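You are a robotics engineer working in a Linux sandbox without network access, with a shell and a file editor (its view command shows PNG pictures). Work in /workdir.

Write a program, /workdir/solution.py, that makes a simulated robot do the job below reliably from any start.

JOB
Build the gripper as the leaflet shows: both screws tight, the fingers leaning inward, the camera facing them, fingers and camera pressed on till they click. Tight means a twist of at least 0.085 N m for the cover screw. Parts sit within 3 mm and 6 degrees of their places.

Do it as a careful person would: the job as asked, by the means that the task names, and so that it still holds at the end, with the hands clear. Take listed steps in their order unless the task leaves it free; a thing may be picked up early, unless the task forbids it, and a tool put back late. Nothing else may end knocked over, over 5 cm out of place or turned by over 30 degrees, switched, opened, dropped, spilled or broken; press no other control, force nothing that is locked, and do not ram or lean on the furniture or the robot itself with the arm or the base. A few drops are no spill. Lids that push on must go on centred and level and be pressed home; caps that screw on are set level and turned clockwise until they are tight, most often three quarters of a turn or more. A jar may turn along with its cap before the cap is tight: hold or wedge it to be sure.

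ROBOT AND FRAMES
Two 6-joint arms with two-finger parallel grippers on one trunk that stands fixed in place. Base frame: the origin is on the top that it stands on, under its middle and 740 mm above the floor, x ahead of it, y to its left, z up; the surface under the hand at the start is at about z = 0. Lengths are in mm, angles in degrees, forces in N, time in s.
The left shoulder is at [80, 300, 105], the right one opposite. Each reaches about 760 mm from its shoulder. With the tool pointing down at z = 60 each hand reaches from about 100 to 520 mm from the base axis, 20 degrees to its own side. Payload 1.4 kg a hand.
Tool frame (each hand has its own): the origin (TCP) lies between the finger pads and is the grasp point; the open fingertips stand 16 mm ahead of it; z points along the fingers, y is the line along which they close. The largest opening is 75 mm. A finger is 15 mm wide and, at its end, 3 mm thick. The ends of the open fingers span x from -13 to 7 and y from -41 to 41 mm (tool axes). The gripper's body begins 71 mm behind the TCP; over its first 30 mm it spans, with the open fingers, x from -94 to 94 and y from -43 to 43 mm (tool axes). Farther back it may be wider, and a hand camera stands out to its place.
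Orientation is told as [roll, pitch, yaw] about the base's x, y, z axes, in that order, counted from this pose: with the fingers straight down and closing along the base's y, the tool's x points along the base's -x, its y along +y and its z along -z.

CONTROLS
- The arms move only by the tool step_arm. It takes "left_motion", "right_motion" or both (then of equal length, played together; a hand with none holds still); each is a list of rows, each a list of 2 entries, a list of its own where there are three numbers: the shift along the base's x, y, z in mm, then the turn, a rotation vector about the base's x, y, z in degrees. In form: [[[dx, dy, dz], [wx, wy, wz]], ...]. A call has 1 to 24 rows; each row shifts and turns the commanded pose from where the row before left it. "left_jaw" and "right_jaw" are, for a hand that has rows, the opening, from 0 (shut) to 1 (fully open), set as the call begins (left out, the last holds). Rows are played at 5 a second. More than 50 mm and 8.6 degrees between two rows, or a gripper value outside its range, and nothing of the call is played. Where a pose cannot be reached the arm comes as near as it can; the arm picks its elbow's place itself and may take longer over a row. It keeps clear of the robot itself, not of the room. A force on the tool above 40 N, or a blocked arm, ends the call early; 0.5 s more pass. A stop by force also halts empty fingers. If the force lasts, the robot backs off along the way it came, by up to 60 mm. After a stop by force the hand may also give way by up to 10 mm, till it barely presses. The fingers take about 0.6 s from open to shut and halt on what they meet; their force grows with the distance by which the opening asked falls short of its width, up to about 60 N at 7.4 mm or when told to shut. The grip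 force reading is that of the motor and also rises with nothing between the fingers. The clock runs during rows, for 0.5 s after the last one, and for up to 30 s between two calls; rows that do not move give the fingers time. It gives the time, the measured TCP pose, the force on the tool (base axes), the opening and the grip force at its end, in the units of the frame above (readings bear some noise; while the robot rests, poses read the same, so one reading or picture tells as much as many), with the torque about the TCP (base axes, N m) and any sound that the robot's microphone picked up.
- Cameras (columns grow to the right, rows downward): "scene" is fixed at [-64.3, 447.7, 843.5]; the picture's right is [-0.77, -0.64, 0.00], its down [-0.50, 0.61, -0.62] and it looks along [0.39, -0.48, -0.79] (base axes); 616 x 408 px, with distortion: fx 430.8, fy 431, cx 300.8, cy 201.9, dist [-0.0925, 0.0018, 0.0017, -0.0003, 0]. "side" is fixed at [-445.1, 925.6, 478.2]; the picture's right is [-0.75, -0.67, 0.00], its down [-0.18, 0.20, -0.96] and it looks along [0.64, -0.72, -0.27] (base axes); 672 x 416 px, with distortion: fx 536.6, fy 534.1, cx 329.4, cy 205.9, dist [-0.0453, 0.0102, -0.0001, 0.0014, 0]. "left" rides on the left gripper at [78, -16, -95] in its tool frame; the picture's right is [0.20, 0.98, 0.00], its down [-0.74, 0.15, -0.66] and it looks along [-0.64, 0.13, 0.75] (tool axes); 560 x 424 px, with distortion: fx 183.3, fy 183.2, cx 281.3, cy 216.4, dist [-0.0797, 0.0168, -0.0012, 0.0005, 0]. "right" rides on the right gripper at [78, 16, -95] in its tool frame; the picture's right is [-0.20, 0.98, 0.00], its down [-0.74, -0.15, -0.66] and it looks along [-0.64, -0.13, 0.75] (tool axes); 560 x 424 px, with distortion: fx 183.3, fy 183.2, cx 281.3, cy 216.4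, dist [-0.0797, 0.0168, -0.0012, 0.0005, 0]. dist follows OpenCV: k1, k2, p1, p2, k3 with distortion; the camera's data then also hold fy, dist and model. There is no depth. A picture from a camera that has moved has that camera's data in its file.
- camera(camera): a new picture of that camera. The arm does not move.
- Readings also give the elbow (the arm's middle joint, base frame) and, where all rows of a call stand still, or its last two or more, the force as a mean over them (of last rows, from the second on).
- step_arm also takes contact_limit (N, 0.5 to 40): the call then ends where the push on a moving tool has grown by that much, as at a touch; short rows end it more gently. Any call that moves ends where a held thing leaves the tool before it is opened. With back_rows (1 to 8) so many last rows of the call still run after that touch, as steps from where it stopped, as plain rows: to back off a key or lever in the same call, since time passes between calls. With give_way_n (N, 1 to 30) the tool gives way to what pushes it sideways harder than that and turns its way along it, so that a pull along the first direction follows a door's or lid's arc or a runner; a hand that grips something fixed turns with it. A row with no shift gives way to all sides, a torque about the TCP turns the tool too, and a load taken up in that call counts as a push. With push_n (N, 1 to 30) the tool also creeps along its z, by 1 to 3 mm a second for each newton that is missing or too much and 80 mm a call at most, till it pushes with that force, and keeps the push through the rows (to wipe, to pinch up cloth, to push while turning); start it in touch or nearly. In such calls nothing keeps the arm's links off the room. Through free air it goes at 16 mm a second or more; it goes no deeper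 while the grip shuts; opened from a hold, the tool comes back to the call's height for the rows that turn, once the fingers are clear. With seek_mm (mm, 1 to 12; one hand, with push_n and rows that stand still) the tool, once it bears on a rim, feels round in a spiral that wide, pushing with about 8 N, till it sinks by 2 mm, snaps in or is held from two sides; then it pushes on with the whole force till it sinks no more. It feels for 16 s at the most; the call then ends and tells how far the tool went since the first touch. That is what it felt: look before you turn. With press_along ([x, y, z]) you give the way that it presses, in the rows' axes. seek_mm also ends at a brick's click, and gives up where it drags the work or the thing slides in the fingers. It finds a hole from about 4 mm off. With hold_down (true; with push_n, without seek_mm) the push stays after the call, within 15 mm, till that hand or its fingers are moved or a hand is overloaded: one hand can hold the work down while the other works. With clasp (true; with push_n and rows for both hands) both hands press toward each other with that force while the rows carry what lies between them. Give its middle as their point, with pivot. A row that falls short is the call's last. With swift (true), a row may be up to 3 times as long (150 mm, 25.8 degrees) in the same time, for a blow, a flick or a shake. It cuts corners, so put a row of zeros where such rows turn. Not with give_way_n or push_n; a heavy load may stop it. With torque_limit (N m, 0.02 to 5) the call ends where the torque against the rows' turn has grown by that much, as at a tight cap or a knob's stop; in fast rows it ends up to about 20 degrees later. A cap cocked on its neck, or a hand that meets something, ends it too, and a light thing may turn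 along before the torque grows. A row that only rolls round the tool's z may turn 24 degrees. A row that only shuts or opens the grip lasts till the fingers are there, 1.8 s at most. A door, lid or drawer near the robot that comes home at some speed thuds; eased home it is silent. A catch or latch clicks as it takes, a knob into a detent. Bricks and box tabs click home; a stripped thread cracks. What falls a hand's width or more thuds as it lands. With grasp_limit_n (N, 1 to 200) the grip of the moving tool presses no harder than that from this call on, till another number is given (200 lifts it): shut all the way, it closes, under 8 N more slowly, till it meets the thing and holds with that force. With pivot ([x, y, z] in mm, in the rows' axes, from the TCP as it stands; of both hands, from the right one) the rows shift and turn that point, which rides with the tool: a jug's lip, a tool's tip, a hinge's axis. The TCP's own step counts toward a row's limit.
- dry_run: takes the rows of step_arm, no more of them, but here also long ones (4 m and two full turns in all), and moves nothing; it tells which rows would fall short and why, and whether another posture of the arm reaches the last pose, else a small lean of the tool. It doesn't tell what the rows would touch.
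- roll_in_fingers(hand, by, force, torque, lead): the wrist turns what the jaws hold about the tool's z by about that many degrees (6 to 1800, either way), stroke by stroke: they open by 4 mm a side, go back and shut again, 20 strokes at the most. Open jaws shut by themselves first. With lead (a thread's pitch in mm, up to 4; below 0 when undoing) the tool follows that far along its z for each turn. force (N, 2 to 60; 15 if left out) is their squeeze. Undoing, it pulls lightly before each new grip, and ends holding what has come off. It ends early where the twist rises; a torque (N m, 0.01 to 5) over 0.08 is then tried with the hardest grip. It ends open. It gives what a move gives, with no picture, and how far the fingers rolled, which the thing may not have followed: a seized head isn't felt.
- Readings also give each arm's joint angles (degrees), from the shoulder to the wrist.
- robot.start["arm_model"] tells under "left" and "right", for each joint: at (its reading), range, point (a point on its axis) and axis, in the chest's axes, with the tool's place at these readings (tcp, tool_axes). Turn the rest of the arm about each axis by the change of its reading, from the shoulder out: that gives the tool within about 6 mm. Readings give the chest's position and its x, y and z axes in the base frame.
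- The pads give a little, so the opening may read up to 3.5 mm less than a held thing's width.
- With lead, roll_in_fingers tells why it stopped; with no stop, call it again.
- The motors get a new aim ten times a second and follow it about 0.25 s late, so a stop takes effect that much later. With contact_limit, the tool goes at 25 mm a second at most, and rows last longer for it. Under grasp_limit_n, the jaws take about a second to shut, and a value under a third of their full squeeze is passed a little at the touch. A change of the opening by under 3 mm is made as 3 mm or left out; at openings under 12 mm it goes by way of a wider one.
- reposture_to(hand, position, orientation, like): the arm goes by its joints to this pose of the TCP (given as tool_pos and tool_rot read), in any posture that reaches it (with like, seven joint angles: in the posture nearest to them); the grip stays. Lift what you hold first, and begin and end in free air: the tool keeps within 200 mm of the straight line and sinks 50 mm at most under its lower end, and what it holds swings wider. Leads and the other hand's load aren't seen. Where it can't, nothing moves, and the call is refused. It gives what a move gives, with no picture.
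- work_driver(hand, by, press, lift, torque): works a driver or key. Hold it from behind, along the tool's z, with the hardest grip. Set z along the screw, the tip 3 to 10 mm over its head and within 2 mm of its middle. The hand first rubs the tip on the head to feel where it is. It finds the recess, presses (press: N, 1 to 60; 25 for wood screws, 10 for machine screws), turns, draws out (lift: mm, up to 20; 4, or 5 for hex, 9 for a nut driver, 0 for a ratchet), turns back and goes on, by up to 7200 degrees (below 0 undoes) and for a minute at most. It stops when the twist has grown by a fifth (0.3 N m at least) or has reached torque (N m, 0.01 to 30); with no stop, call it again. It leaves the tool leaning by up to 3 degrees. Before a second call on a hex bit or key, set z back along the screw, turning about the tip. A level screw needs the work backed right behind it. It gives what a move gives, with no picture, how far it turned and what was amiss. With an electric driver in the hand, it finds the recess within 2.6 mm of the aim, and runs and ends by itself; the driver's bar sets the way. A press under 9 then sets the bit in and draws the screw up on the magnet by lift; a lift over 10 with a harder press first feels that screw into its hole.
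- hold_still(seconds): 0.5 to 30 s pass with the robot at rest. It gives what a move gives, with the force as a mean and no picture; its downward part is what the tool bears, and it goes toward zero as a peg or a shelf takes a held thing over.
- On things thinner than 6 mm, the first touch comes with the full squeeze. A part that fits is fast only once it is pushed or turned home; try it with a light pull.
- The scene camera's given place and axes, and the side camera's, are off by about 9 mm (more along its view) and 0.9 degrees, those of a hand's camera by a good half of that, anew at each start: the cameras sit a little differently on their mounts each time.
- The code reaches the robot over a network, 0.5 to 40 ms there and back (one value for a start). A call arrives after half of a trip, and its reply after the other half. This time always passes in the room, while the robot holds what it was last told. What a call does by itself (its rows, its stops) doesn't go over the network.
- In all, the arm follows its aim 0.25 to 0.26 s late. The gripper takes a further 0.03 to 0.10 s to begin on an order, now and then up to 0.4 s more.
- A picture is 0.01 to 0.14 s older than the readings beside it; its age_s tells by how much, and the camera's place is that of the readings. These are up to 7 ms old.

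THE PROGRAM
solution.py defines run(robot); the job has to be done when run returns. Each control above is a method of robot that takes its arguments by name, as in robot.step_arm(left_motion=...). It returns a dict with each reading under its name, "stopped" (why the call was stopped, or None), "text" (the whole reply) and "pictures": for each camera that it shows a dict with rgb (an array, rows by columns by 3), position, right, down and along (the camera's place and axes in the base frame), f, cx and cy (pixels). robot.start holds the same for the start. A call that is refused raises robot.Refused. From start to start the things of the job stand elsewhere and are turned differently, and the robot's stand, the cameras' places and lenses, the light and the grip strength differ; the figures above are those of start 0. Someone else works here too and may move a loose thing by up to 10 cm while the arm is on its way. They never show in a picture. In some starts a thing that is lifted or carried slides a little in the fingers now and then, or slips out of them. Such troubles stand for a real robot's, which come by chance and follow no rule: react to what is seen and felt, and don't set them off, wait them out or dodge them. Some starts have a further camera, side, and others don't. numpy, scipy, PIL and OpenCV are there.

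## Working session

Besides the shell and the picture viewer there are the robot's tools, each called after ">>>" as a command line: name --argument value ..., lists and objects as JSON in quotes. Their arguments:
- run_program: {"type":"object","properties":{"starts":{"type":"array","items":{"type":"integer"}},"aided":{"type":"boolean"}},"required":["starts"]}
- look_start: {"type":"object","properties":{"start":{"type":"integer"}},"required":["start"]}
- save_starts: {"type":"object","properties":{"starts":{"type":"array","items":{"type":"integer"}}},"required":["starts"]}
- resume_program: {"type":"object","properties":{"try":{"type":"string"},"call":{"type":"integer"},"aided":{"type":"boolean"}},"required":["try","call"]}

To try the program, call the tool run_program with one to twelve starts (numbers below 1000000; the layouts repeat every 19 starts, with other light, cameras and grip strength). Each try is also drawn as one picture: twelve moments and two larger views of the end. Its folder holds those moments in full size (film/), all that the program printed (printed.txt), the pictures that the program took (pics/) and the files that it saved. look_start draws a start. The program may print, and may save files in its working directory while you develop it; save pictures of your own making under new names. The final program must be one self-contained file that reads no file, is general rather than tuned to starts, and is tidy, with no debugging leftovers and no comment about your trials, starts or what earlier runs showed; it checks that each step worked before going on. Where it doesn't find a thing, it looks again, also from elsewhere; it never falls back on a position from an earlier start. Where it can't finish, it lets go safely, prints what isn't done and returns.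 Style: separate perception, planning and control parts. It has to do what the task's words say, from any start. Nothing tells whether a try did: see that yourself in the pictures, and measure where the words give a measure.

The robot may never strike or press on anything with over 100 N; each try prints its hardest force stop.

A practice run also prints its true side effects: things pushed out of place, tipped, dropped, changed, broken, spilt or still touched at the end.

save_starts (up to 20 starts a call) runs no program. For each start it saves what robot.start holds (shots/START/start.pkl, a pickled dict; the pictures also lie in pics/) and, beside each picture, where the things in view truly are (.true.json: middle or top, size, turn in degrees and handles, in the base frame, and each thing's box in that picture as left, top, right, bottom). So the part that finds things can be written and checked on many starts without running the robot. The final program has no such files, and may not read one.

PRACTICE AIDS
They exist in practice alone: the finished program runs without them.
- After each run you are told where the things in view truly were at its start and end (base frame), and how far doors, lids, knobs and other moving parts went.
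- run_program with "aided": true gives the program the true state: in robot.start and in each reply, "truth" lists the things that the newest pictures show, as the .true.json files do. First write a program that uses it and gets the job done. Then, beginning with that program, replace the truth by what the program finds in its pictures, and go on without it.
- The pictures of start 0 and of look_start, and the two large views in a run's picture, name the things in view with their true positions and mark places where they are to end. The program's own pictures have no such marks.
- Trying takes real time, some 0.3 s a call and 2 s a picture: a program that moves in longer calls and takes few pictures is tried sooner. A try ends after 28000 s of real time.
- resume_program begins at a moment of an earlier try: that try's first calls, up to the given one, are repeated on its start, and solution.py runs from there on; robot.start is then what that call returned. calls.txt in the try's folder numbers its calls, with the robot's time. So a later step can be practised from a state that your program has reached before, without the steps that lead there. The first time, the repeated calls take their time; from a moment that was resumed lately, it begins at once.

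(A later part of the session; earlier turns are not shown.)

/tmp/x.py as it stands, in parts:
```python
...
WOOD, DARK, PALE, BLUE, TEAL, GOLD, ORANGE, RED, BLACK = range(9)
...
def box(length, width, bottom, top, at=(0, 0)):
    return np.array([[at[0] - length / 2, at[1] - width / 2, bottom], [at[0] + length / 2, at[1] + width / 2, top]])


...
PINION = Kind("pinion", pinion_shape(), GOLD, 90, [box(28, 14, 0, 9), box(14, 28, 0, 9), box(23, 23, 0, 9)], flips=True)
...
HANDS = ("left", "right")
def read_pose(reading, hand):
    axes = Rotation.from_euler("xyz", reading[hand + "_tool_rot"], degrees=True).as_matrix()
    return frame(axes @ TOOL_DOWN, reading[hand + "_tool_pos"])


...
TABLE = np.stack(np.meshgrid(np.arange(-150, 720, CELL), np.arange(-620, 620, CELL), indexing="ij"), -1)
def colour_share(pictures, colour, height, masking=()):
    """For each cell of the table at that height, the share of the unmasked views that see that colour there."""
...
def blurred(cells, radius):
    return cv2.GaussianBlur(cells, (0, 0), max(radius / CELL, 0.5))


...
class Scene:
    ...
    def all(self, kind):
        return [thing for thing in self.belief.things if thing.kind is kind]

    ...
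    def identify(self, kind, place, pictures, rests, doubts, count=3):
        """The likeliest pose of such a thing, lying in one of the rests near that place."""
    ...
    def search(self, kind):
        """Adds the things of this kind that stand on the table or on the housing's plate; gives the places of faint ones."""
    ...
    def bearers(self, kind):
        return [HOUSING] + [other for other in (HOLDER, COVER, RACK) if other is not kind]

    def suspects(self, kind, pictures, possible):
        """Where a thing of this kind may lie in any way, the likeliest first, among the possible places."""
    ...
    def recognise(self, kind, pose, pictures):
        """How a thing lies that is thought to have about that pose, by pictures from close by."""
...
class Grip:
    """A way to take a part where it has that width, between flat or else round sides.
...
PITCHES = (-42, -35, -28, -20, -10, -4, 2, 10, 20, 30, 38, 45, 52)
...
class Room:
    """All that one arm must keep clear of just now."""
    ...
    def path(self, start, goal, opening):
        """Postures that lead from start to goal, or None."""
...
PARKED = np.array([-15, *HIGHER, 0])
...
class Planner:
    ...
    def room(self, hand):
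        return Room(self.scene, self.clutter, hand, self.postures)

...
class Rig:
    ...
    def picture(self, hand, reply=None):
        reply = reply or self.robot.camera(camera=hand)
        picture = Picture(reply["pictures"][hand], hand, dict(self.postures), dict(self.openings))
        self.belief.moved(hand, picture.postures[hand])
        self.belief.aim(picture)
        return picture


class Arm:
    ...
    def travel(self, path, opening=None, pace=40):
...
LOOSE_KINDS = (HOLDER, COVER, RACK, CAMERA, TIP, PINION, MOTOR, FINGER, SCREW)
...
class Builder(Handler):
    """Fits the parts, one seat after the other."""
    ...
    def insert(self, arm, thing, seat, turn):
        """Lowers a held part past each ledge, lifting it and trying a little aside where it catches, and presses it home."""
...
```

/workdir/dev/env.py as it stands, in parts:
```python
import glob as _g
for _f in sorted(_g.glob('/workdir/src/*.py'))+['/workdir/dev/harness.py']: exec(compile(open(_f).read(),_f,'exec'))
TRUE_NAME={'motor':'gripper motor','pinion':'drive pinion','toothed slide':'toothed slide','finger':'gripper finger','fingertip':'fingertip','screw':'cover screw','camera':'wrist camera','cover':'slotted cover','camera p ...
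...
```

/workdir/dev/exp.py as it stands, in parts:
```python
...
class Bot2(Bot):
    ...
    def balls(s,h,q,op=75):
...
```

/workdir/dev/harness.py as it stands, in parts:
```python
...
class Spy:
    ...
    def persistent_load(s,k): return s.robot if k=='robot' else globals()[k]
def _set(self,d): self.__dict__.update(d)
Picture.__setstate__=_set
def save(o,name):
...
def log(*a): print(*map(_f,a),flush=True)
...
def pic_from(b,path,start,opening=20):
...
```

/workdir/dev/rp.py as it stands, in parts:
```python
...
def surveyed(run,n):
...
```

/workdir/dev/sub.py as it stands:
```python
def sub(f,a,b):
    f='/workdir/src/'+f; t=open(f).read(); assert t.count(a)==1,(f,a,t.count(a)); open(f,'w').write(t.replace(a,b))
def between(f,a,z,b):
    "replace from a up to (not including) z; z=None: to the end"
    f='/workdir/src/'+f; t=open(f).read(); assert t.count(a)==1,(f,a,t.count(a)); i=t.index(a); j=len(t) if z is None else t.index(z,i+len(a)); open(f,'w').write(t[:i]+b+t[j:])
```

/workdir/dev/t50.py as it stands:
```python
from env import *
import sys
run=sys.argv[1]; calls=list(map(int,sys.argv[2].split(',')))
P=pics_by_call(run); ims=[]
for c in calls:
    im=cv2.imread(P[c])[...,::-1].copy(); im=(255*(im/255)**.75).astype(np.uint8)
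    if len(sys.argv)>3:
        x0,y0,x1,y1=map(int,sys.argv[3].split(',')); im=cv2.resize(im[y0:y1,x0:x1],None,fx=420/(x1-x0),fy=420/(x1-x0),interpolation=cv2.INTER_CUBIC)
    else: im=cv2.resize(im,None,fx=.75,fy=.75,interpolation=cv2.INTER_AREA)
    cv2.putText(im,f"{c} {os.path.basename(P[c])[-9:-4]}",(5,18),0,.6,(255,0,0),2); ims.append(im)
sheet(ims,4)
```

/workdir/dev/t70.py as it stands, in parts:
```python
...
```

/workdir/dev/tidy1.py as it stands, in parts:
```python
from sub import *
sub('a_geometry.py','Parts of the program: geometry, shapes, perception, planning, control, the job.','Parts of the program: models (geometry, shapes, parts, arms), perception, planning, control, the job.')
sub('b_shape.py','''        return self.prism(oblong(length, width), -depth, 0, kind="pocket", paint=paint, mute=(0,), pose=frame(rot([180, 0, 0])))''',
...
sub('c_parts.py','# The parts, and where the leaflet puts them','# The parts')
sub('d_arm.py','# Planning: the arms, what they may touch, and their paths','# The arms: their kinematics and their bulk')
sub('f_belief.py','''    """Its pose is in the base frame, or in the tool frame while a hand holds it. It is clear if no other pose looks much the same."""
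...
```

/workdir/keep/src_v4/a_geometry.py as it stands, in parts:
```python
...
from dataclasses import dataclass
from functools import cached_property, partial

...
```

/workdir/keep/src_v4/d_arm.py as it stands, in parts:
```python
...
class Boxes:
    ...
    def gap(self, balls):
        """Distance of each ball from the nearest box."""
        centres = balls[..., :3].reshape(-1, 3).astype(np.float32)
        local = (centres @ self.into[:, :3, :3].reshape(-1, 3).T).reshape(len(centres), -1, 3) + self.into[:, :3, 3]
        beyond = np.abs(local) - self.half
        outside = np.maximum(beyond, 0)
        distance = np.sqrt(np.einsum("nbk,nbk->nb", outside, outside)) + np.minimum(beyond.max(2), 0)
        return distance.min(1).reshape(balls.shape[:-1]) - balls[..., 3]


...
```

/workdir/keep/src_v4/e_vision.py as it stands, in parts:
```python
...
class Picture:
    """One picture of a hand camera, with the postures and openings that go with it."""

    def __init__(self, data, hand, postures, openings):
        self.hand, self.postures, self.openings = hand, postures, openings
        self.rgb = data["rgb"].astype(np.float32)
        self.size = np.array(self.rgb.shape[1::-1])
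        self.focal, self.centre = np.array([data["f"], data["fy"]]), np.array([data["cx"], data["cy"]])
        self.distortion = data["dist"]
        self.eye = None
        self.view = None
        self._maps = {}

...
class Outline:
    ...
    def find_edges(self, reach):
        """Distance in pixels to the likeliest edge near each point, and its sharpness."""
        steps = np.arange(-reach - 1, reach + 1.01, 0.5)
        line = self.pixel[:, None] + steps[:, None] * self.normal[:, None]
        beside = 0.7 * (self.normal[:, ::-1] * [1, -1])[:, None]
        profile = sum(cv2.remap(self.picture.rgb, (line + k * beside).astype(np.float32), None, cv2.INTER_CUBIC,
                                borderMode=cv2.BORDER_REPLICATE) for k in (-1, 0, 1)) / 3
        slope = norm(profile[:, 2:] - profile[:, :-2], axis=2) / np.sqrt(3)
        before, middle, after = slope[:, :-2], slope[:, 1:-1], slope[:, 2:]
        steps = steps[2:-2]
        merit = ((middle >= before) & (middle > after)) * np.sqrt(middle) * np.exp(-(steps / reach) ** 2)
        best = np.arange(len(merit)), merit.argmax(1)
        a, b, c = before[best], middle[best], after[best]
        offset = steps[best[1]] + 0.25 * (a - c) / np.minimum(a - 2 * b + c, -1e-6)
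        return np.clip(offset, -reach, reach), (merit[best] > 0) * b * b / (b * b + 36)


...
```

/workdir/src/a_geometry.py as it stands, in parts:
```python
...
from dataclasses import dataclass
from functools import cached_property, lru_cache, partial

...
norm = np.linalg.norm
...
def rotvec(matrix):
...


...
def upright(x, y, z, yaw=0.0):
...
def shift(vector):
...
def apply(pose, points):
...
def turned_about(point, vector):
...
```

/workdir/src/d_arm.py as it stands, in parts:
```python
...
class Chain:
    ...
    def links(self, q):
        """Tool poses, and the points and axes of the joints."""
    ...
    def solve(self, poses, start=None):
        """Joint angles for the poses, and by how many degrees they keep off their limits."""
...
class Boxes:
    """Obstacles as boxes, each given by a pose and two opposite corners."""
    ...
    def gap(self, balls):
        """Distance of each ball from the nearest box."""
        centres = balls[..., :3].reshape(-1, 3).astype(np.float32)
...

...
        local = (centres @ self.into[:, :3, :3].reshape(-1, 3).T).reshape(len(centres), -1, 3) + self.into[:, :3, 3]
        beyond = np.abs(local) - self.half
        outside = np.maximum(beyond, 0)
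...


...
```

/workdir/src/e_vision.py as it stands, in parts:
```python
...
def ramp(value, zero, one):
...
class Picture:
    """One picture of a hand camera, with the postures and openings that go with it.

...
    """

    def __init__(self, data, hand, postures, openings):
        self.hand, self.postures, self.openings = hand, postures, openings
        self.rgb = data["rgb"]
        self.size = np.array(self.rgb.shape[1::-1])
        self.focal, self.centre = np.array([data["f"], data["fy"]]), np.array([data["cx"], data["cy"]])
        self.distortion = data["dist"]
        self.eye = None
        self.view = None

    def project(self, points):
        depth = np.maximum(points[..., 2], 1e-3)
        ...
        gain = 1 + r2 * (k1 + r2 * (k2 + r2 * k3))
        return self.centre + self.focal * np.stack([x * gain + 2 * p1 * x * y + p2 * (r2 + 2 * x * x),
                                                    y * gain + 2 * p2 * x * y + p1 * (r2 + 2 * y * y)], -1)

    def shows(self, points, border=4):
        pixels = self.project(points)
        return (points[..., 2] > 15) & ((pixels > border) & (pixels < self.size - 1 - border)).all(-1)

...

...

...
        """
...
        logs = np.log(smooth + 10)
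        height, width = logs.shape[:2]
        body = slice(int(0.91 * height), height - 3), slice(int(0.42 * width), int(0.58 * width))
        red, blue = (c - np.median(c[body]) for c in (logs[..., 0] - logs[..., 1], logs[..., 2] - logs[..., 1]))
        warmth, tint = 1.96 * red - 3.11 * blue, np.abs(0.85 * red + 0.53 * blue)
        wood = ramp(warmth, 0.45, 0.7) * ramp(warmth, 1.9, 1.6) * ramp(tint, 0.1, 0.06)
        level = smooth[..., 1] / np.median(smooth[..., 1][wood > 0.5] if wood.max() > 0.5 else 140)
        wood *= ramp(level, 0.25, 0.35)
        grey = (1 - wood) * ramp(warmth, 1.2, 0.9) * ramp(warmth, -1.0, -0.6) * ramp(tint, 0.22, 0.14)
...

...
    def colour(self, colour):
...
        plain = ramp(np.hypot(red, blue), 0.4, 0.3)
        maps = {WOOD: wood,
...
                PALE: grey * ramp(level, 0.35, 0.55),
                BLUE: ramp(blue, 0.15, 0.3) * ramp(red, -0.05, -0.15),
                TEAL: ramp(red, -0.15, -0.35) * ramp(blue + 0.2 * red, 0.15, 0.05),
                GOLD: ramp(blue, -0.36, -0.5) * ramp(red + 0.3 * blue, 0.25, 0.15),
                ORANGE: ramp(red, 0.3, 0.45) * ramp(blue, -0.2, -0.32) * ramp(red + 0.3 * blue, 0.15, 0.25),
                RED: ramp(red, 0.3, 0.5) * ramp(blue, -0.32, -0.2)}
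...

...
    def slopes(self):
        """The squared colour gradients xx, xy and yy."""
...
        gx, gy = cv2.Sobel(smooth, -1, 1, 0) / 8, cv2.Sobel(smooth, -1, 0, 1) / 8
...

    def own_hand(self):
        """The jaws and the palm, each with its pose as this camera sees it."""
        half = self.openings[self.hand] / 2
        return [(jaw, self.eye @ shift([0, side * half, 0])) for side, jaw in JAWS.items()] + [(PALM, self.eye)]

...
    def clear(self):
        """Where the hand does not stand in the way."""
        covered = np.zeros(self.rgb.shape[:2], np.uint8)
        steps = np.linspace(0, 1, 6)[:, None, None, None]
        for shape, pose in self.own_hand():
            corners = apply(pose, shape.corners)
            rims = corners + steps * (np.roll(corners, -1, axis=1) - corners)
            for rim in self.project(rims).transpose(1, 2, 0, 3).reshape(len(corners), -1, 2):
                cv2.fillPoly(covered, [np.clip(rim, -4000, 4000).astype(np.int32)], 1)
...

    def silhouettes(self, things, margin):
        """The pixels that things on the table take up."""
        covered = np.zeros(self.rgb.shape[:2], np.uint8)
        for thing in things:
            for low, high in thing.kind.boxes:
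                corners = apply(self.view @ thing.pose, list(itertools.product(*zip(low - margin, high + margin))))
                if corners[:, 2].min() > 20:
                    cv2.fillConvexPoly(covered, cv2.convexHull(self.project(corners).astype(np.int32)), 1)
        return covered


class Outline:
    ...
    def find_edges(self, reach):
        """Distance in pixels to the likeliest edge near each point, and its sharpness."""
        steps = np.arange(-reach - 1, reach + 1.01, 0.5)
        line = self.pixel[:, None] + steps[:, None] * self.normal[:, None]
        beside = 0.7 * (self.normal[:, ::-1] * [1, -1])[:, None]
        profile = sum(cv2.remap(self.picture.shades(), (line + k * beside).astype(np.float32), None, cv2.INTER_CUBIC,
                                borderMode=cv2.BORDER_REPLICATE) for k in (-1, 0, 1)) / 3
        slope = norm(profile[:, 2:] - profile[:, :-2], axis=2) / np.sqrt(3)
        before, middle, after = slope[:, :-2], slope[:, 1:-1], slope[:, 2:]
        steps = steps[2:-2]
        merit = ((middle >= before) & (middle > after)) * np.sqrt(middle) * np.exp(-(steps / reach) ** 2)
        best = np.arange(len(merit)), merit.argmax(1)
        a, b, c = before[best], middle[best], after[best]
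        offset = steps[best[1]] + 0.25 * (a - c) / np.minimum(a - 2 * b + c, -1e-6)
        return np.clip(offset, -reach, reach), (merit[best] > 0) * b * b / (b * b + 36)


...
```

```bash
cd /workdir/dev; cat > m1.py <<'E'
from sub import *
sub('a_geometry.py','import cached_property, partial','import cached_property, lru_cache, partial')
sub('e_vision.py','''    """One picture of a hand camera, with the postures and openings that go with it."""
''','''    """One picture of a hand camera, with the postures and openings that go with it.

    The maps that are made from it take much memory, so only those used lately are kept.
    """
''')
sub('e_vision.py','self.rgb = data["rgb"].astype(np.float32)','self.rgb = data["rgb"]')
sub('e_vision.py','''        self.view = None
        self._maps = {}
''','''        self.view = None
''')
between('e_vision.py','    def colour(self, colour):','    def own_hand(self):','''    @lru_cache(5)
    def shades(self):
        return self.rgb.astype(np.float32)

    @lru_cache(1)
    def tones(self):
        """For each pixel: how red and how blue it is, how much like wood and like grey, and how bright beside wood.

        The hand's own body tells what grey is.
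        """
        smooth = cv2.GaussianBlur(self.shades(), (0, 0), 0.7)
        logs = np.log(smooth + 10)
        height, width = logs.shape[:2]
        body = slice(int(0.91 * height), height - 3), slice(int(0.42 * width), int(0.58 * width))
        red, blue = (c - np.median(c[body]) for c in (logs[..., 0] - logs[..., 1], logs[..., 2] - logs[..., 1]))
        warmth, tint = 1.96 * red - 3.11 * blue, np.abs(0.85 * red + 0.53 * blue)
        wood = ramp(warmth, 0.45, 0.7) * ramp(warmth, 1.9, 1.6) * ramp(tint, 0.1, 0.06)
        level = smooth[..., 1] / np.median(smooth[..., 1][wood > 0.5] if wood.max() > 0.5 else 140)
        wood *= ramp(level, 0.25, 0.35)
        grey = (1 - wood) * ramp(warmth, 1.2, 0.9) * ramp(warmth, -1.0, -0.6) * ramp(tint, 0.22, 0.14)
        return red, blue, wood, grey, level

    @lru_cache(50)
    def colour(self, colour):
        """How much each pixel looks like that colour."""
        red, blue, wood, grey, level = self.tones()
        plain = ramp(np.hypot(red, blue), 0.4, 0.3)
        maps = {WOOD: wood,
                BLACK: plain * ramp(level + 0.25 * wood, 0.75, 0.5),
                DARK: np.maximum(grey * ramp(level, 0.95, 0.7), plain * ramp(level, 0.4, 0.3)),
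                PALE: grey * ramp(level, 0.35, 0.55),
                BLUE: ramp(blue, 0.15, 0.3) * ramp(red, -0.05, -0.15),
                TEAL: ramp(red, -0.15, -0.35) * ramp(blue + 0.2 * red, 0.15, 0.05),
                GOLD: ramp(blue, -0.36, -0.5) * ramp(red + 0.3 * blue, 0.25, 0.15),
                ORANGE: ramp(red, 0.3, 0.45) * ramp(blue, -0.2, -0.32) * ramp(red + 0.3 * blue, 0.15, 0.25),
                RED: ramp(red, 0.3, 0.5) * ramp(blue, -0.32, -0.2)}
        return maps[colour].astype(np.float32)

    @lru_cache(5)
    def slopes(self):
        """The squared colour gradients xx, xy and yy."""
        smooth = cv2.GaussianBlur(self.shades(), (0, 0), 0.9)
        gx, gy = cv2.Sobel(smooth, -1, 1, 0) / 8, cv2.Sobel(smooth, -1, 0, 1) / 8
        return np.dstack([(gx * gx).sum(2), (gx * gy).sum(2), (gy * gy).sum(2)])

''')
between('e_vision.py','    def clear(self):','    def silhouettes(','''    @lru_cache(24)
    def clear(self):
        """Where the hand does not stand in the way."""
        covered = np.zeros(self.rgb.shape[:2], np.uint8)
        steps = np.linspace(0, 1, 6)[:, None, None, None]
        for shape, pose in self.own_hand():
            corners = apply(pose, shape.corners)
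            rims = corners + steps * (np.roll(corners, -1, axis=1) - corners)
            for rim in self.project(rims).transpose(1, 2, 0, 3).reshape(len(corners), -1, 2):
                cv2.fillPoly(covered, [np.clip(rim, -4000, 4000).astype(np.int32)], 1)
        return 1 - cv2.dilate(covered, np.ones((7, 7))).astype(np.float32)

''')
sub('e_vision.py','cv2.remap(self.picture.rgb, (line','cv2.remap(self.picture.shades(), (line')
sub('d_arm.py','''        centres = balls[..., :3].reshape(-1, 3).astype(np.float32)
        local =''','''        centres = balls[..., :3].reshape(-1, 3).astype(np.float32)
        distances = [self.distance(centres[first:first + 2000]) for first in range(0, len(centres), 2000)]
        return np.concatenate([np.zeros(0), *distances]).reshape(balls.shape[:-1]) - balls[..., 3]

    def distance(self, centres):
        local =''')
sub('d_arm.py','''        distance = np.sqrt(np.einsum("nbk,nbk->nb", outside, outside)) + np.minimum(beyond.max(2), 0)
        return distance.min(1).reshape(balls.shape[:-1]) - balls[..., 3]''','''        return (np.sqrt(np.einsum("nbk,nbk->nb", outside, outside)) + np.minimum(beyond.max(2), 0)).min(1)''')
t=open('/workdir/dev/harness.py').read()
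t=t.replace("def _set(self,d): self.__dict__.update(d); self.rgb=self.rgb.astype(np.float32)","def _set(self,d): self.__dict__.update(d)")
open('/workdir/dev/harness.py','w').write(t)
E
python m1.py && python t70.py 053_start222 222
```

```text
base (10, 10)
import (90, 91)
housing left ((0.92,0.83),(0.91,0.77),(0.93,0.72))
left 10 True
housing right ((0.91,0.70),(0.85,0.62))
right 20 True
survey (245, 250) 7.2
cover [array([268.8, 382.8])] 0 (244, 253) 3.3
toothed slide [array([284.5, 182.3]), array([371.7, 210.6])] 0 (244, 255) 2.1
camera [array([ 227.8, -179.4])] 1 (249, 255) 1.0
fingertip [array([ 233.3, -236. ]), array([290.8, 129.2])] 0 (246, 257) 1.6
pinion [array([145.4, 214.8])] 0 (249, 257) 0.7
motor [array([476.6, 376.7])] 0 (253, 257) 1.9
finger [array([ 352.1, -369.2]), array([278. ,   3.8])] 0 (251, 259) 2.1
screw [array([318.3, -31.6]), array([ 534.7, -194.4])] 0 (245, 259) 2.4
clutter (322, 322) 1.4
[('left', array([ 60., 300.,   0.])), ('right', array([  60., -300.,    0.]))]
motor 0.555 (322, 322) 0.3
pinion 0.634 (322, 322) 0.8
first slide 0.975 (322, 322) 0.7
cover 0.975 (322, 322) 0.8
first screw 0.975 (323, 323) 7.5
first finger 0.975 (323, 323) 0.7
first fingertip 0.9 (323, 323) 0.9
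camera post 0.675 (323, 323) 0.5
camera 0.9 (323, 323) 0.3
```

```bash
cd /workdir; cat > solution.py <<'E'
import sys; sys.path.insert(0,'/workdir/dev')
from env import *
import re
def run(robot):
    b=Builder(Spy(robot)); B=b.belief
    for hand,arm in b.arms.items():
        arm.travel([arm.solve(shift([-48, 0, 56]) @ turned_about(arm.pose[:3, 3], [0, -8, 0]) @ arm.pose)], 10)
        arm.travel([PARKED],36)
    foot=B.chains['left'].foot; print(foot); t0=time.time(); out=[]
    for dy in (-56,-95):
      for hand in HANDS:
        ch=B.chains[hand]; room=Room(b.scene,None,hand,b.rig.postures); room.boxes=Boxes([(np.eye(4), *box(3000, 3000, -200, -20))])
        full=Room(b.scene,None,hand,b.rig.postures)
        P0=read_pose(b.rig.reading,hand); res=[]
        for yaw,pitch in itertools.product(range(0,360,30),(-42,-28,-10,10,30,45,52)):
            xs=np.arange(100,19,-4)
            T=np.array([upright(foot[0]+x,foot[1]+dy,0,0)@Grip(upright(0,0,1.6,yaw),27.4,7.4).pose(pitch) for x in xs])
            q,spare=ch.solve(T); g=room.gap(q,36); ok=(spare>1)&(g>-15)
            if not ok[0] or ok.sum()<8 or time.time()-t0>170: continue
            n=len(ok) if ok.all() else ok.argmin()
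            way=[P0,shift([0,0,80])@T[0],*T[:n]]
            rows=[[(c[:3,3]-a[:3,3]).tolist(),rotvec(c[:3,:3]@a[:3,:3].T).tolist()] for a,c in zip(way,way[1:])]
            t=robot.dry_run(**{hand+'_motion':rows})['text']; m=re.search(r'\(row (\d+)',t)
            k=int(m.group(1))-2 if m else n
            G=full.gap(q,36); mine=len(G) if (G>-.6).all() else (G>-.6).argmin()
            res.append((int(xs[k-1]) if k>0 else 999,yaw,pitch,'ik' if not m else 'body' if 'body' in t else t[-60:],int(xs[mine-1]) if mine else 999))
        print(dy,hand,len(res),sorted(res)[:14])
E
```

```text
(no output)
```

>>> run_program --starts '[222]' --aided true

```text
start 222: the program ran to its end; ended at 9 s after 61 calls; force stops 0; side effects: none; picture: runs/055_start222/film.png
truly, at the start (base frame, mm): gripper motor middle [478.0, 376.0, 19.0], turned 22.0 degrees; drive pinion middle [147.0, 215.0, 5.0], turned -37.0 degrees; toothed slide middle [391.0, 194.0, 14.0], turned 121.0 degrees; toothed slide middle [293.0, 205.0, 14.0], turned -126.0 degrees; slotted cover middle [271.0, 382.0, 8.0], turned 34.0 degrees; fingertip middle [234.0, -237.0, 12.0], turned 169.0 degrees; fingertip middle [292.0, 128.0, 12.0], turned 19.0 degrees; camera post middle [411.0, -125.0, 47.0], turned -78.0 degrees; cover screw middle [319.0, -32.0, 9.0], turned -166.0 degrees; gripper finger middle [272.0, 6.0, 30.0], turned -21.0 degrees; gripper finger middle [348.0, -364.0, 30.0], turned -44.0 degrees; wrist camera middle [229.0, -176.0, 17.0], turned 163.0 degrees; t-handle hex key middle [420.0, -171.0, 57.0], turned -78.0 degrees; tool holder middle [408.0, -111.0, 13.0], turned -78.0 degrees; parts bin middle [655.0, 420.0, 63.0], turned -90.0 degrees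; filament spool middle [665.0, -400.0, 31.0], turned -71.0 degrees
truly, at the end (base frame, mm): gripper motor middle [478.0, 376.0, 19.0], turned 22.0 degrees; drive pinion middle [147.0, 215.0, 5.0], turned -37.0 degrees; toothed slide middle [391.0, 194.0, 14.0], turned 121.0 degrees; toothed slide middle [293.0, 205.0, 14.0], turned -126.0 degrees; slotted cover middle [271.0, 382.0, 8.0], turned 34.0 degrees; fingertip middle [234.0, -237.0, 12.0], turned 169.0 degrees; fingertip middle [292.0, 128.0, 12.0], turned 19.0 degrees; camera post middle [411.0, -125.0, 47.0], turned -78.0 degrees; cover screw middle [535.0, -196.0, 9.0], turned -88.0 degrees; cover screw middle [319.0, -32.0, 9.0], turned -166.0 degrees; gripper finger middle [272.0, 6.0, 30.0], turned -21.0 degrees; gripper finger middle [348.0, -364.0, 30.0], turned -44.0 degrees; wrist camera middle [229.0, -176.0, 17.0], turned 163.0 degrees; t-handle hex key middle [420.0, -171.0, 57.0], turned -78.0 degrees; tool holder middle [408.0, -111.0, 13.0], turned -78.0 degrees; parts bin middle [655.0, 420.0, 63.0], turned -90.0 degrees
[ 60.  300.1   0. ]
-56 left 10 [(44, 0, -28, 'body', 60), (60, 0, -10, 'body', 999), (60, 30, -28, 'body', 68), (72, 60, -42, 'ik', 999), (80, 30, -10, 'body', 88), (999, 0, -42, 'tool turned by [0.0, 30.0, 0.0] degrees about the base axes)', 999), (999, 30, -42, 'ool turned by [-8.0, 13.0, 0.0] degrees about the base axes)', 999), (999, 240, -42, 'body', 999), (999, 240, -28, 'body', 999), (999, 330, -42, 'ol turned by [-3.0, 26.0, 14.0] degrees about the base axes)', 999)]
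-56 right 6 [(72, 120, 45, 'body', 999), (72, 120, 52, 'body', 999), (80, 90, 52, 'body', 999), (999, 150, 45, '0 degrees; another posture of the arm reaches the last pose)', 999), (999, 150, 52, '0 degrees; no clear posture reaches the last pose from here)', 999), (999, 330, -42, '0 degrees; another posture of the arm reaches the last pose)', 999)]
-95 left 26 [(32, 330, -28, 'body', 999), (40, 330, -10, 'body', 999), (44, 0, -28, 'body', 96), (44, 300, -28, 'body', 999), (48, 0, -10, 'body', 56), (56, 30, -28, 'body', 68), (60, 0, 10, 'body', 76), (64, 30, -10, 'body', 72), (64, 270, -28, 'body', 999), (68, 60, -42, 'ik', 999), (72, 60, -28, 'ik', 88), (76, 30, 10, 'body', 88), (76, 240, 10, 'body', 100), (80, 240, -10, 'body', 999)]
-95 right 15 [(32, 330, -42, 'body', 999), (40, 150, 45, 'body', 999), (40, 150, 52, 'body', 999), (52, 120, 52, 'body', 999), (56, 120, 45, 'body', 999), (56, 330, -28, 'ik', 999), (64, 90, 52, 'body', 999), (68, 90, 45, 'body', 999), (72, 120, 30, 'body', 999), (76, 60, 45, 'body', 999), (76, 60, 52, 'body', 999), (80, 60, 30, 'body', 999), (84, 90, 30, 'tool turned by [0.0, 13.0, 8.0] degrees about the base axes)', 999), (999, 30, 45, 'body', 999)]
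```

```bash
cd /workdir; grep -n "JAW_BALLS\|def hand_balls" src/*.py; sed -n 95,133p src/d_arm.py; cd dev; cat > t71.py <<'E'
from rp import *
b,start,F=surveyed('053_start222',222); S=b.scene
for kind in LOOSE_KINDS[1:]:
    if kind is not PINION: S.search(kind)
save(b,'/tmp/b222.pkl')
def pics(cs):
    return [pic_from(b,F[c],start) for c in cs]
for cs in ([77,81,85,89],[91,94,97,100],[91,94,97,100,102,105]):
    P=pics(cs); kind=PINION
    ground=S.ground(TABLE,S.bearers(kind)); floor=np.maximum(colour_share(P,WOOD,0),ground>0)
    seeds=S.seeds(kind,P,floor,ground); print(cs,'seeds',seeds[:5], 'all', S.seeds(kind,P,floor*0+1,ground)[:5])
    k=np.unravel_index(norm(TABLE-[102,244],axis=2).argmin(),TABLE.shape[:2]); print('floor',blurred(floor,24)[k], 'share',colour_share(P,GOLD,5.4)[k])
    su=S.suspects(kind,P,lambda p:True); print(S.debug)
    s=S.identify(kind,np.array([102,244,0.]),P,kind.rests,[(3, 3, 3, 10, 10, 8), (1.5, 1.5, 1.5, 5, 5, 4)]); print('ident',s.merit,s.pose[:3,3],s.pose[2,:3])
    s=S.recognise(kind,shift([102,244,0.]),P); print('recog',s.merit,s.pose[:3,3],s.pose[2,:3])
E
python t71.py; python t50.py 053_start222 77,81,85,89,91,94,97,100 180,20,440,230
```

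```text
src/d_arm.py:103:JAW_BALLS = jaw_balls()
src/d_arm.py:106:def hand_balls(opening, lens):
src/d_arm.py:108:    jaw = JAW_BALLS + [0, opening / 2, 0, 0]
src/i_plan.py:194:        balls = carried(self.arm.links(posture)[0], np.vstack([JAW_BALLS] + self.load))
    balls = []
    for z in (14, 11, 7, 2, -4, -12, -21, -32, -44, -58):
        rear, inner, outer = (np.interp(-z, -JAW_PROFILE[:, 0], column) for column in JAW_PROFILE.T[1:])
        r, y = (outer - inner) / 2, (outer + inner) / 2
        balls.append(line_of_balls([JAW_FRONT - 0.85 * r, y, z], [rear + r, y, z], r, max(4.5, 1.7 * r)))
    return np.vstack(balls + [[[-86, 13, -66, 13], [-3, 13, -64, 12]]])


JAW_BALLS = jaw_balls()


def hand_balls(opening, lens):
    """Balls that fill the hand; those far from the fingertips are grown by a margin."""
    jaw = JAW_BALLS + [0, opening / 2, 0, 0]
    lens = lens + [8, 0, -9]
    balls = np.vstack([line_of_balls([x, -36, -85], [x, 36, -85], 17, 30) for x in (-12, -45, -78)]
                      + [line_of_balls([-44, 0, -115], [-44, 0, -175], 31, 35), [[-78, 0, -115, 24], [*lens, 20]],
                         line_of_balls(lens, [-15, 0, -122], 8, 16), jaw, jaw * [1, -1, 1, 1]])
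    balls[:, 3] += 0.05 * np.maximum(norm(balls[:, [0, 2]] - [0, 15], axis=1) - 12, 0)
    return balls


def part_balls(kind, pose):
    """Balls that fill a held part."""
    balls = []
    for low, high in kind.boxes:
        counts = np.ceil((high - low) / np.clip((high - low).min(), 8, 14)).astype(int)
        cell = (high - low) / counts
        centres = low + cell * (np.array(list(np.ndindex(*counts))) + 0.5)
        balls.append(np.c_[apply(pose, centres), np.full(len(centres), 0.42 * norm(cell))])
    return np.vstack(balls)


def carried(poses, balls):
    """The balls as each of the poses places them."""
    centres = balls[:, :3] @ poses[:, :3, :3].transpose(0, 2, 1) + poses[:, None, :3, 3]
    return np.concatenate([centres, np.broadcast_to(balls[:, 3:], centres.shape[:2] + (1,))], 2)


housing left ((0.92,0.83),(0.91,0.77),(0.93,0.72))
left 10 True
housing right ((0.91,0.70),(0.85,0.62))
right 20 True
[77, 81, 85, 89] seeds [[102. 247.]] all [[102. 247.]]
floor 0.5591629 share 0.9851517
[(np.float64(0.27), [104.0, 243.0, 5.0])]
ident 0.2727371187657785 [103.78 242.62   4.58] [ 0. -0.  1.]
recog 0.22013450427399994 [104.04 242.72   4.89] [-0.   -0.01  1.  ]
[91, 94, 97, 100] seeds [[102. 247.]] all [[102. 247.]]
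floor 0.5477092 share 0.7615844
[(np.float64(0.08), [108.0, 241.0, 8.0])]
ident 0.08840104118917945 [100.98 244.71   8.27] [ 0.7  -0.71  0.07]
recog 0.17788423484409474 [101.94 245.95   4.41] [-0.07  0.08  0.99]
[91, 94, 97, 100, 102, 105] seeds [[102. 247.]] all [[102. 247.]]
floor 0.56956285 share 0.83864146
[(np.float64(0.2), [102.0, 246.0, 4.0])]
ident 0.1959040658468309 [102.05 245.92   4.08] [0.08 0.08 0.99]
recog 0.17119839256315908 [102.72 245.48   4.13] [0.03 0.03 1.  ]
```

View /tmp/a.png

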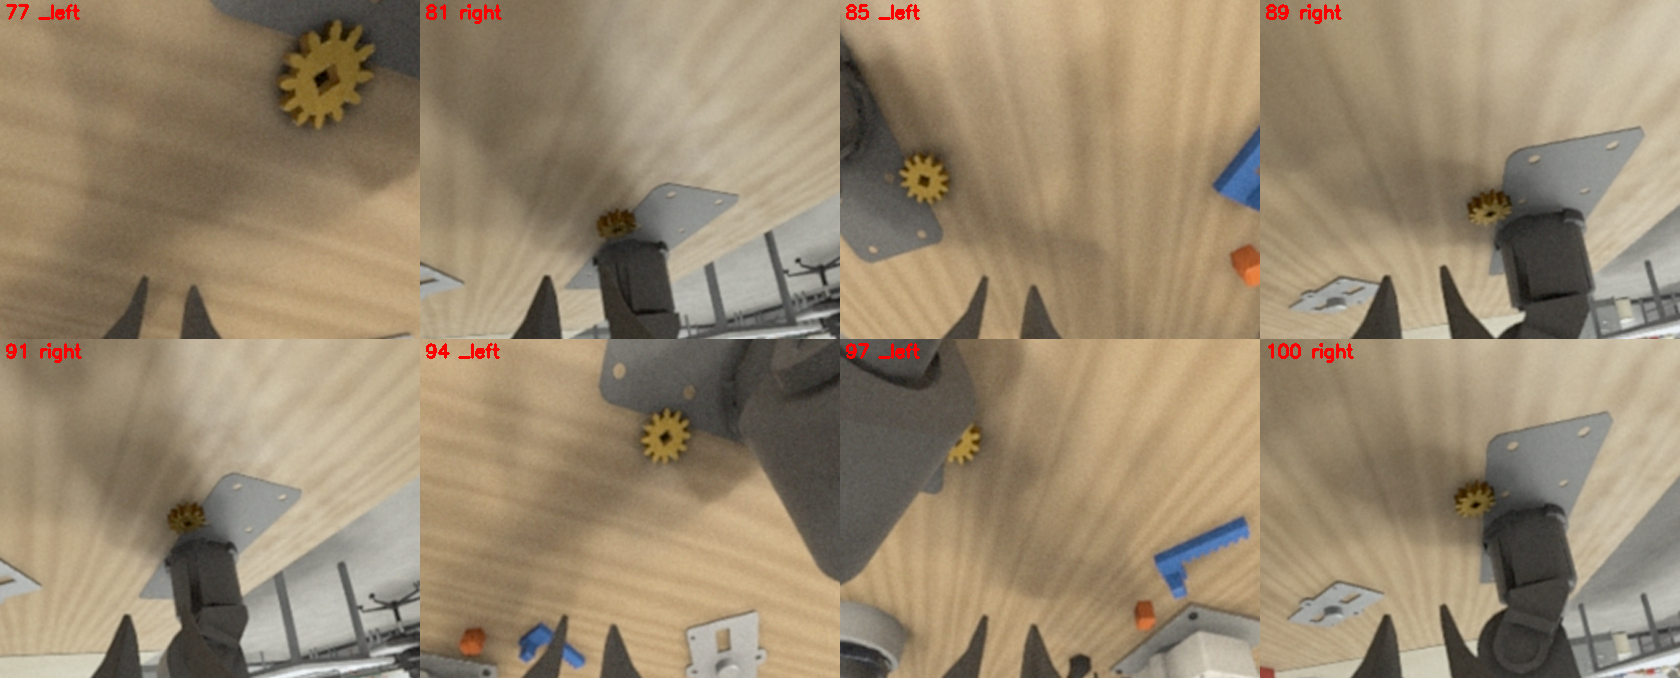

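```bash
cd /workdir; cat > solution.py <<'E'
import sys; sys.path.insert(0,'/workdir/dev')
from env import *
import re
def run(robot):
    b=Builder(Spy(robot)); B=b.belief; rng=np.random.default_rng(1)
    for hand,arm in b.arms.items():
        arm.travel([arm.solve(shift([-48, 0, 56]) @ turned_about(arm.pose[:3, 3], [0, -8, 0]) @ arm.pose)], 10)
        arm.travel([PARKED],36)
    foot=B.chains['left'].foot; t0=time.time(); out=[]
    rooms={}
    for hand in HANDS:
        rooms[hand]=Room(b.scene,None,hand,b.rig.postures); rooms[hand].boxes=Boxes([(np.eye(4), *box(3000, 3000, -200, -20))])
    while len(out)<330 and time.time()-t0<170:
        hand='left' if rng.random()<.7 else 'right'; ch=B.chains[hand]; P0=read_pose(b.rig.reading,hand)
        yaw=rng.uniform(0,360); pitch=rng.choice(PITCHES); z=rng.choice([1.6,1.6,1.6,10,30])
        if rng.random()<.7: y=rng.uniform(-110,110); pts=[(x,y) for x in np.arange(98,16,-4)+rng.uniform(0,4)]
        else: x=rng.uniform(-20,45); s=-1 if hand=='right' or rng.random()<.6 else 1; pts=[(x,s*y) for y in np.arange(162,80,-4)+rng.uniform(0,4)]
        T=np.array([upright(foot[0]+x,foot[1]+y,0,0)@Grip(upright(0,0,z,yaw),27.4,7.4).pose(pitch) for x,y in pts])
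        q,spare=ch.solve(T); g=rooms[hand].gap(q,36); ok=(spare>1)&(g>-3)
        n=len(ok) if ok.all() else ok.argmin()
        if n<8 or ch.solve(shift([0,0,80])@T[0])[1][0]<1: continue
        qs=np.linspace(PARKED,ch.solve(shift([0,0,80])@T[0])[0][0],3)[1:]
        way=[P0,*ch.links(qs)[0],*T[:n]]
        rows=[[(c[:3,3]-a[:3,3]).tolist(),rotvec(c[:3,:3]@a[:3,:3].T).tolist()] for a,c in zip(way,way[1:])]
        t=robot.dry_run(**{hand+'_motion':rows})['text']; m=re.search(r'\(row (\d+)',t)
        out.append((hand,T[:n],q[:n],int(m.group(1))-3 if m else n,t,(yaw,pitch,z)))
    save((out,B),'dry2.pkl'); print(len(out),time.time()-t0)
E
```

```text
(no output)
```

>>> run_program --starts '[222]' --aided true

```text
start 222: the program ran to its end; ended at 22 s after 334 calls; force stops 0; side effects: none; picture: runs/056_start222/film.png
truly, at the start (base frame, mm): gripper motor middle [478.0, 376.0, 19.0], turned 22.0 degrees; drive pinion middle [147.0, 215.0, 5.0], turned -37.0 degrees; toothed slide middle [391.0, 194.0, 14.0], turned 121.0 degrees; toothed slide middle [293.0, 205.0, 14.0], turned -126.0 degrees; slotted cover middle [271.0, 382.0, 8.0], turned 34.0 degrees; fingertip middle [234.0, -237.0, 12.0], turned 169.0 degrees; fingertip middle [292.0, 128.0, 12.0], turned 19.0 degrees; camera post middle [411.0, -125.0, 47.0], turned -78.0 degrees; cover screw middle [319.0, -32.0, 9.0], turned -166.0 degrees; gripper finger middle [272.0, 6.0, 30.0], turned -21.0 degrees; gripper finger middle [348.0, -364.0, 30.0], turned -44.0 degrees; wrist camera middle [229.0, -176.0, 17.0], turned 163.0 degrees; t-handle hex key middle [420.0, -171.0, 57.0], turned -78.0 degrees; tool holder middle [408.0, -111.0, 13.0], turned -78.0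 degrees; parts bin middle [655.0, 420.0, 63.0], turned -90.0 degrees; filament spool middle [665.0, -400.0, 31.0], turned -71.0 degrees
truly, at the end (base frame, mm): gripper motor middle [478.0, 376.0, 19.0], turned 22.0 degrees; drive pinion middle [147.0, 215.0, 5.0], turned -37.0 degrees; toothed slide middle [391.0, 194.0, 14.0], turned 121.0 degrees; toothed slide middle [293.0, 205.0, 14.0], turned -126.0 degrees; slotted cover middle [271.0, 382.0, 8.0], turned 34.0 degrees; fingertip middle [234.0, -237.0, 12.0], turned 169.0 degrees; fingertip middle [292.0, 128.0, 12.0], turned 19.0 degrees; camera post middle [411.0, -125.0, 47.0], turned -78.0 degrees; cover screw middle [535.0, -196.0, 9.0], turned -88.0 degrees; cover screw middle [319.0, -32.0, 9.0], turned -166.0 degrees; gripper finger middle [272.0, 6.0, 30.0], turned -21.0 degrees; gripper finger middle [348.0, -364.0, 30.0], turned -44.0 degrees; wrist camera middle [229.0, -176.0, 17.0], turned 163.0 degrees; t-handle hex key middle [420.0, -171.0, 57.0], turned -78.0 degrees; tool holder middle [408.0, -111.0, 13.0], turned -78.0 degrees; parts bin middle [655.0, 420.0, 63.0], turned -90.0 degrees
330 128.9669349193573
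```

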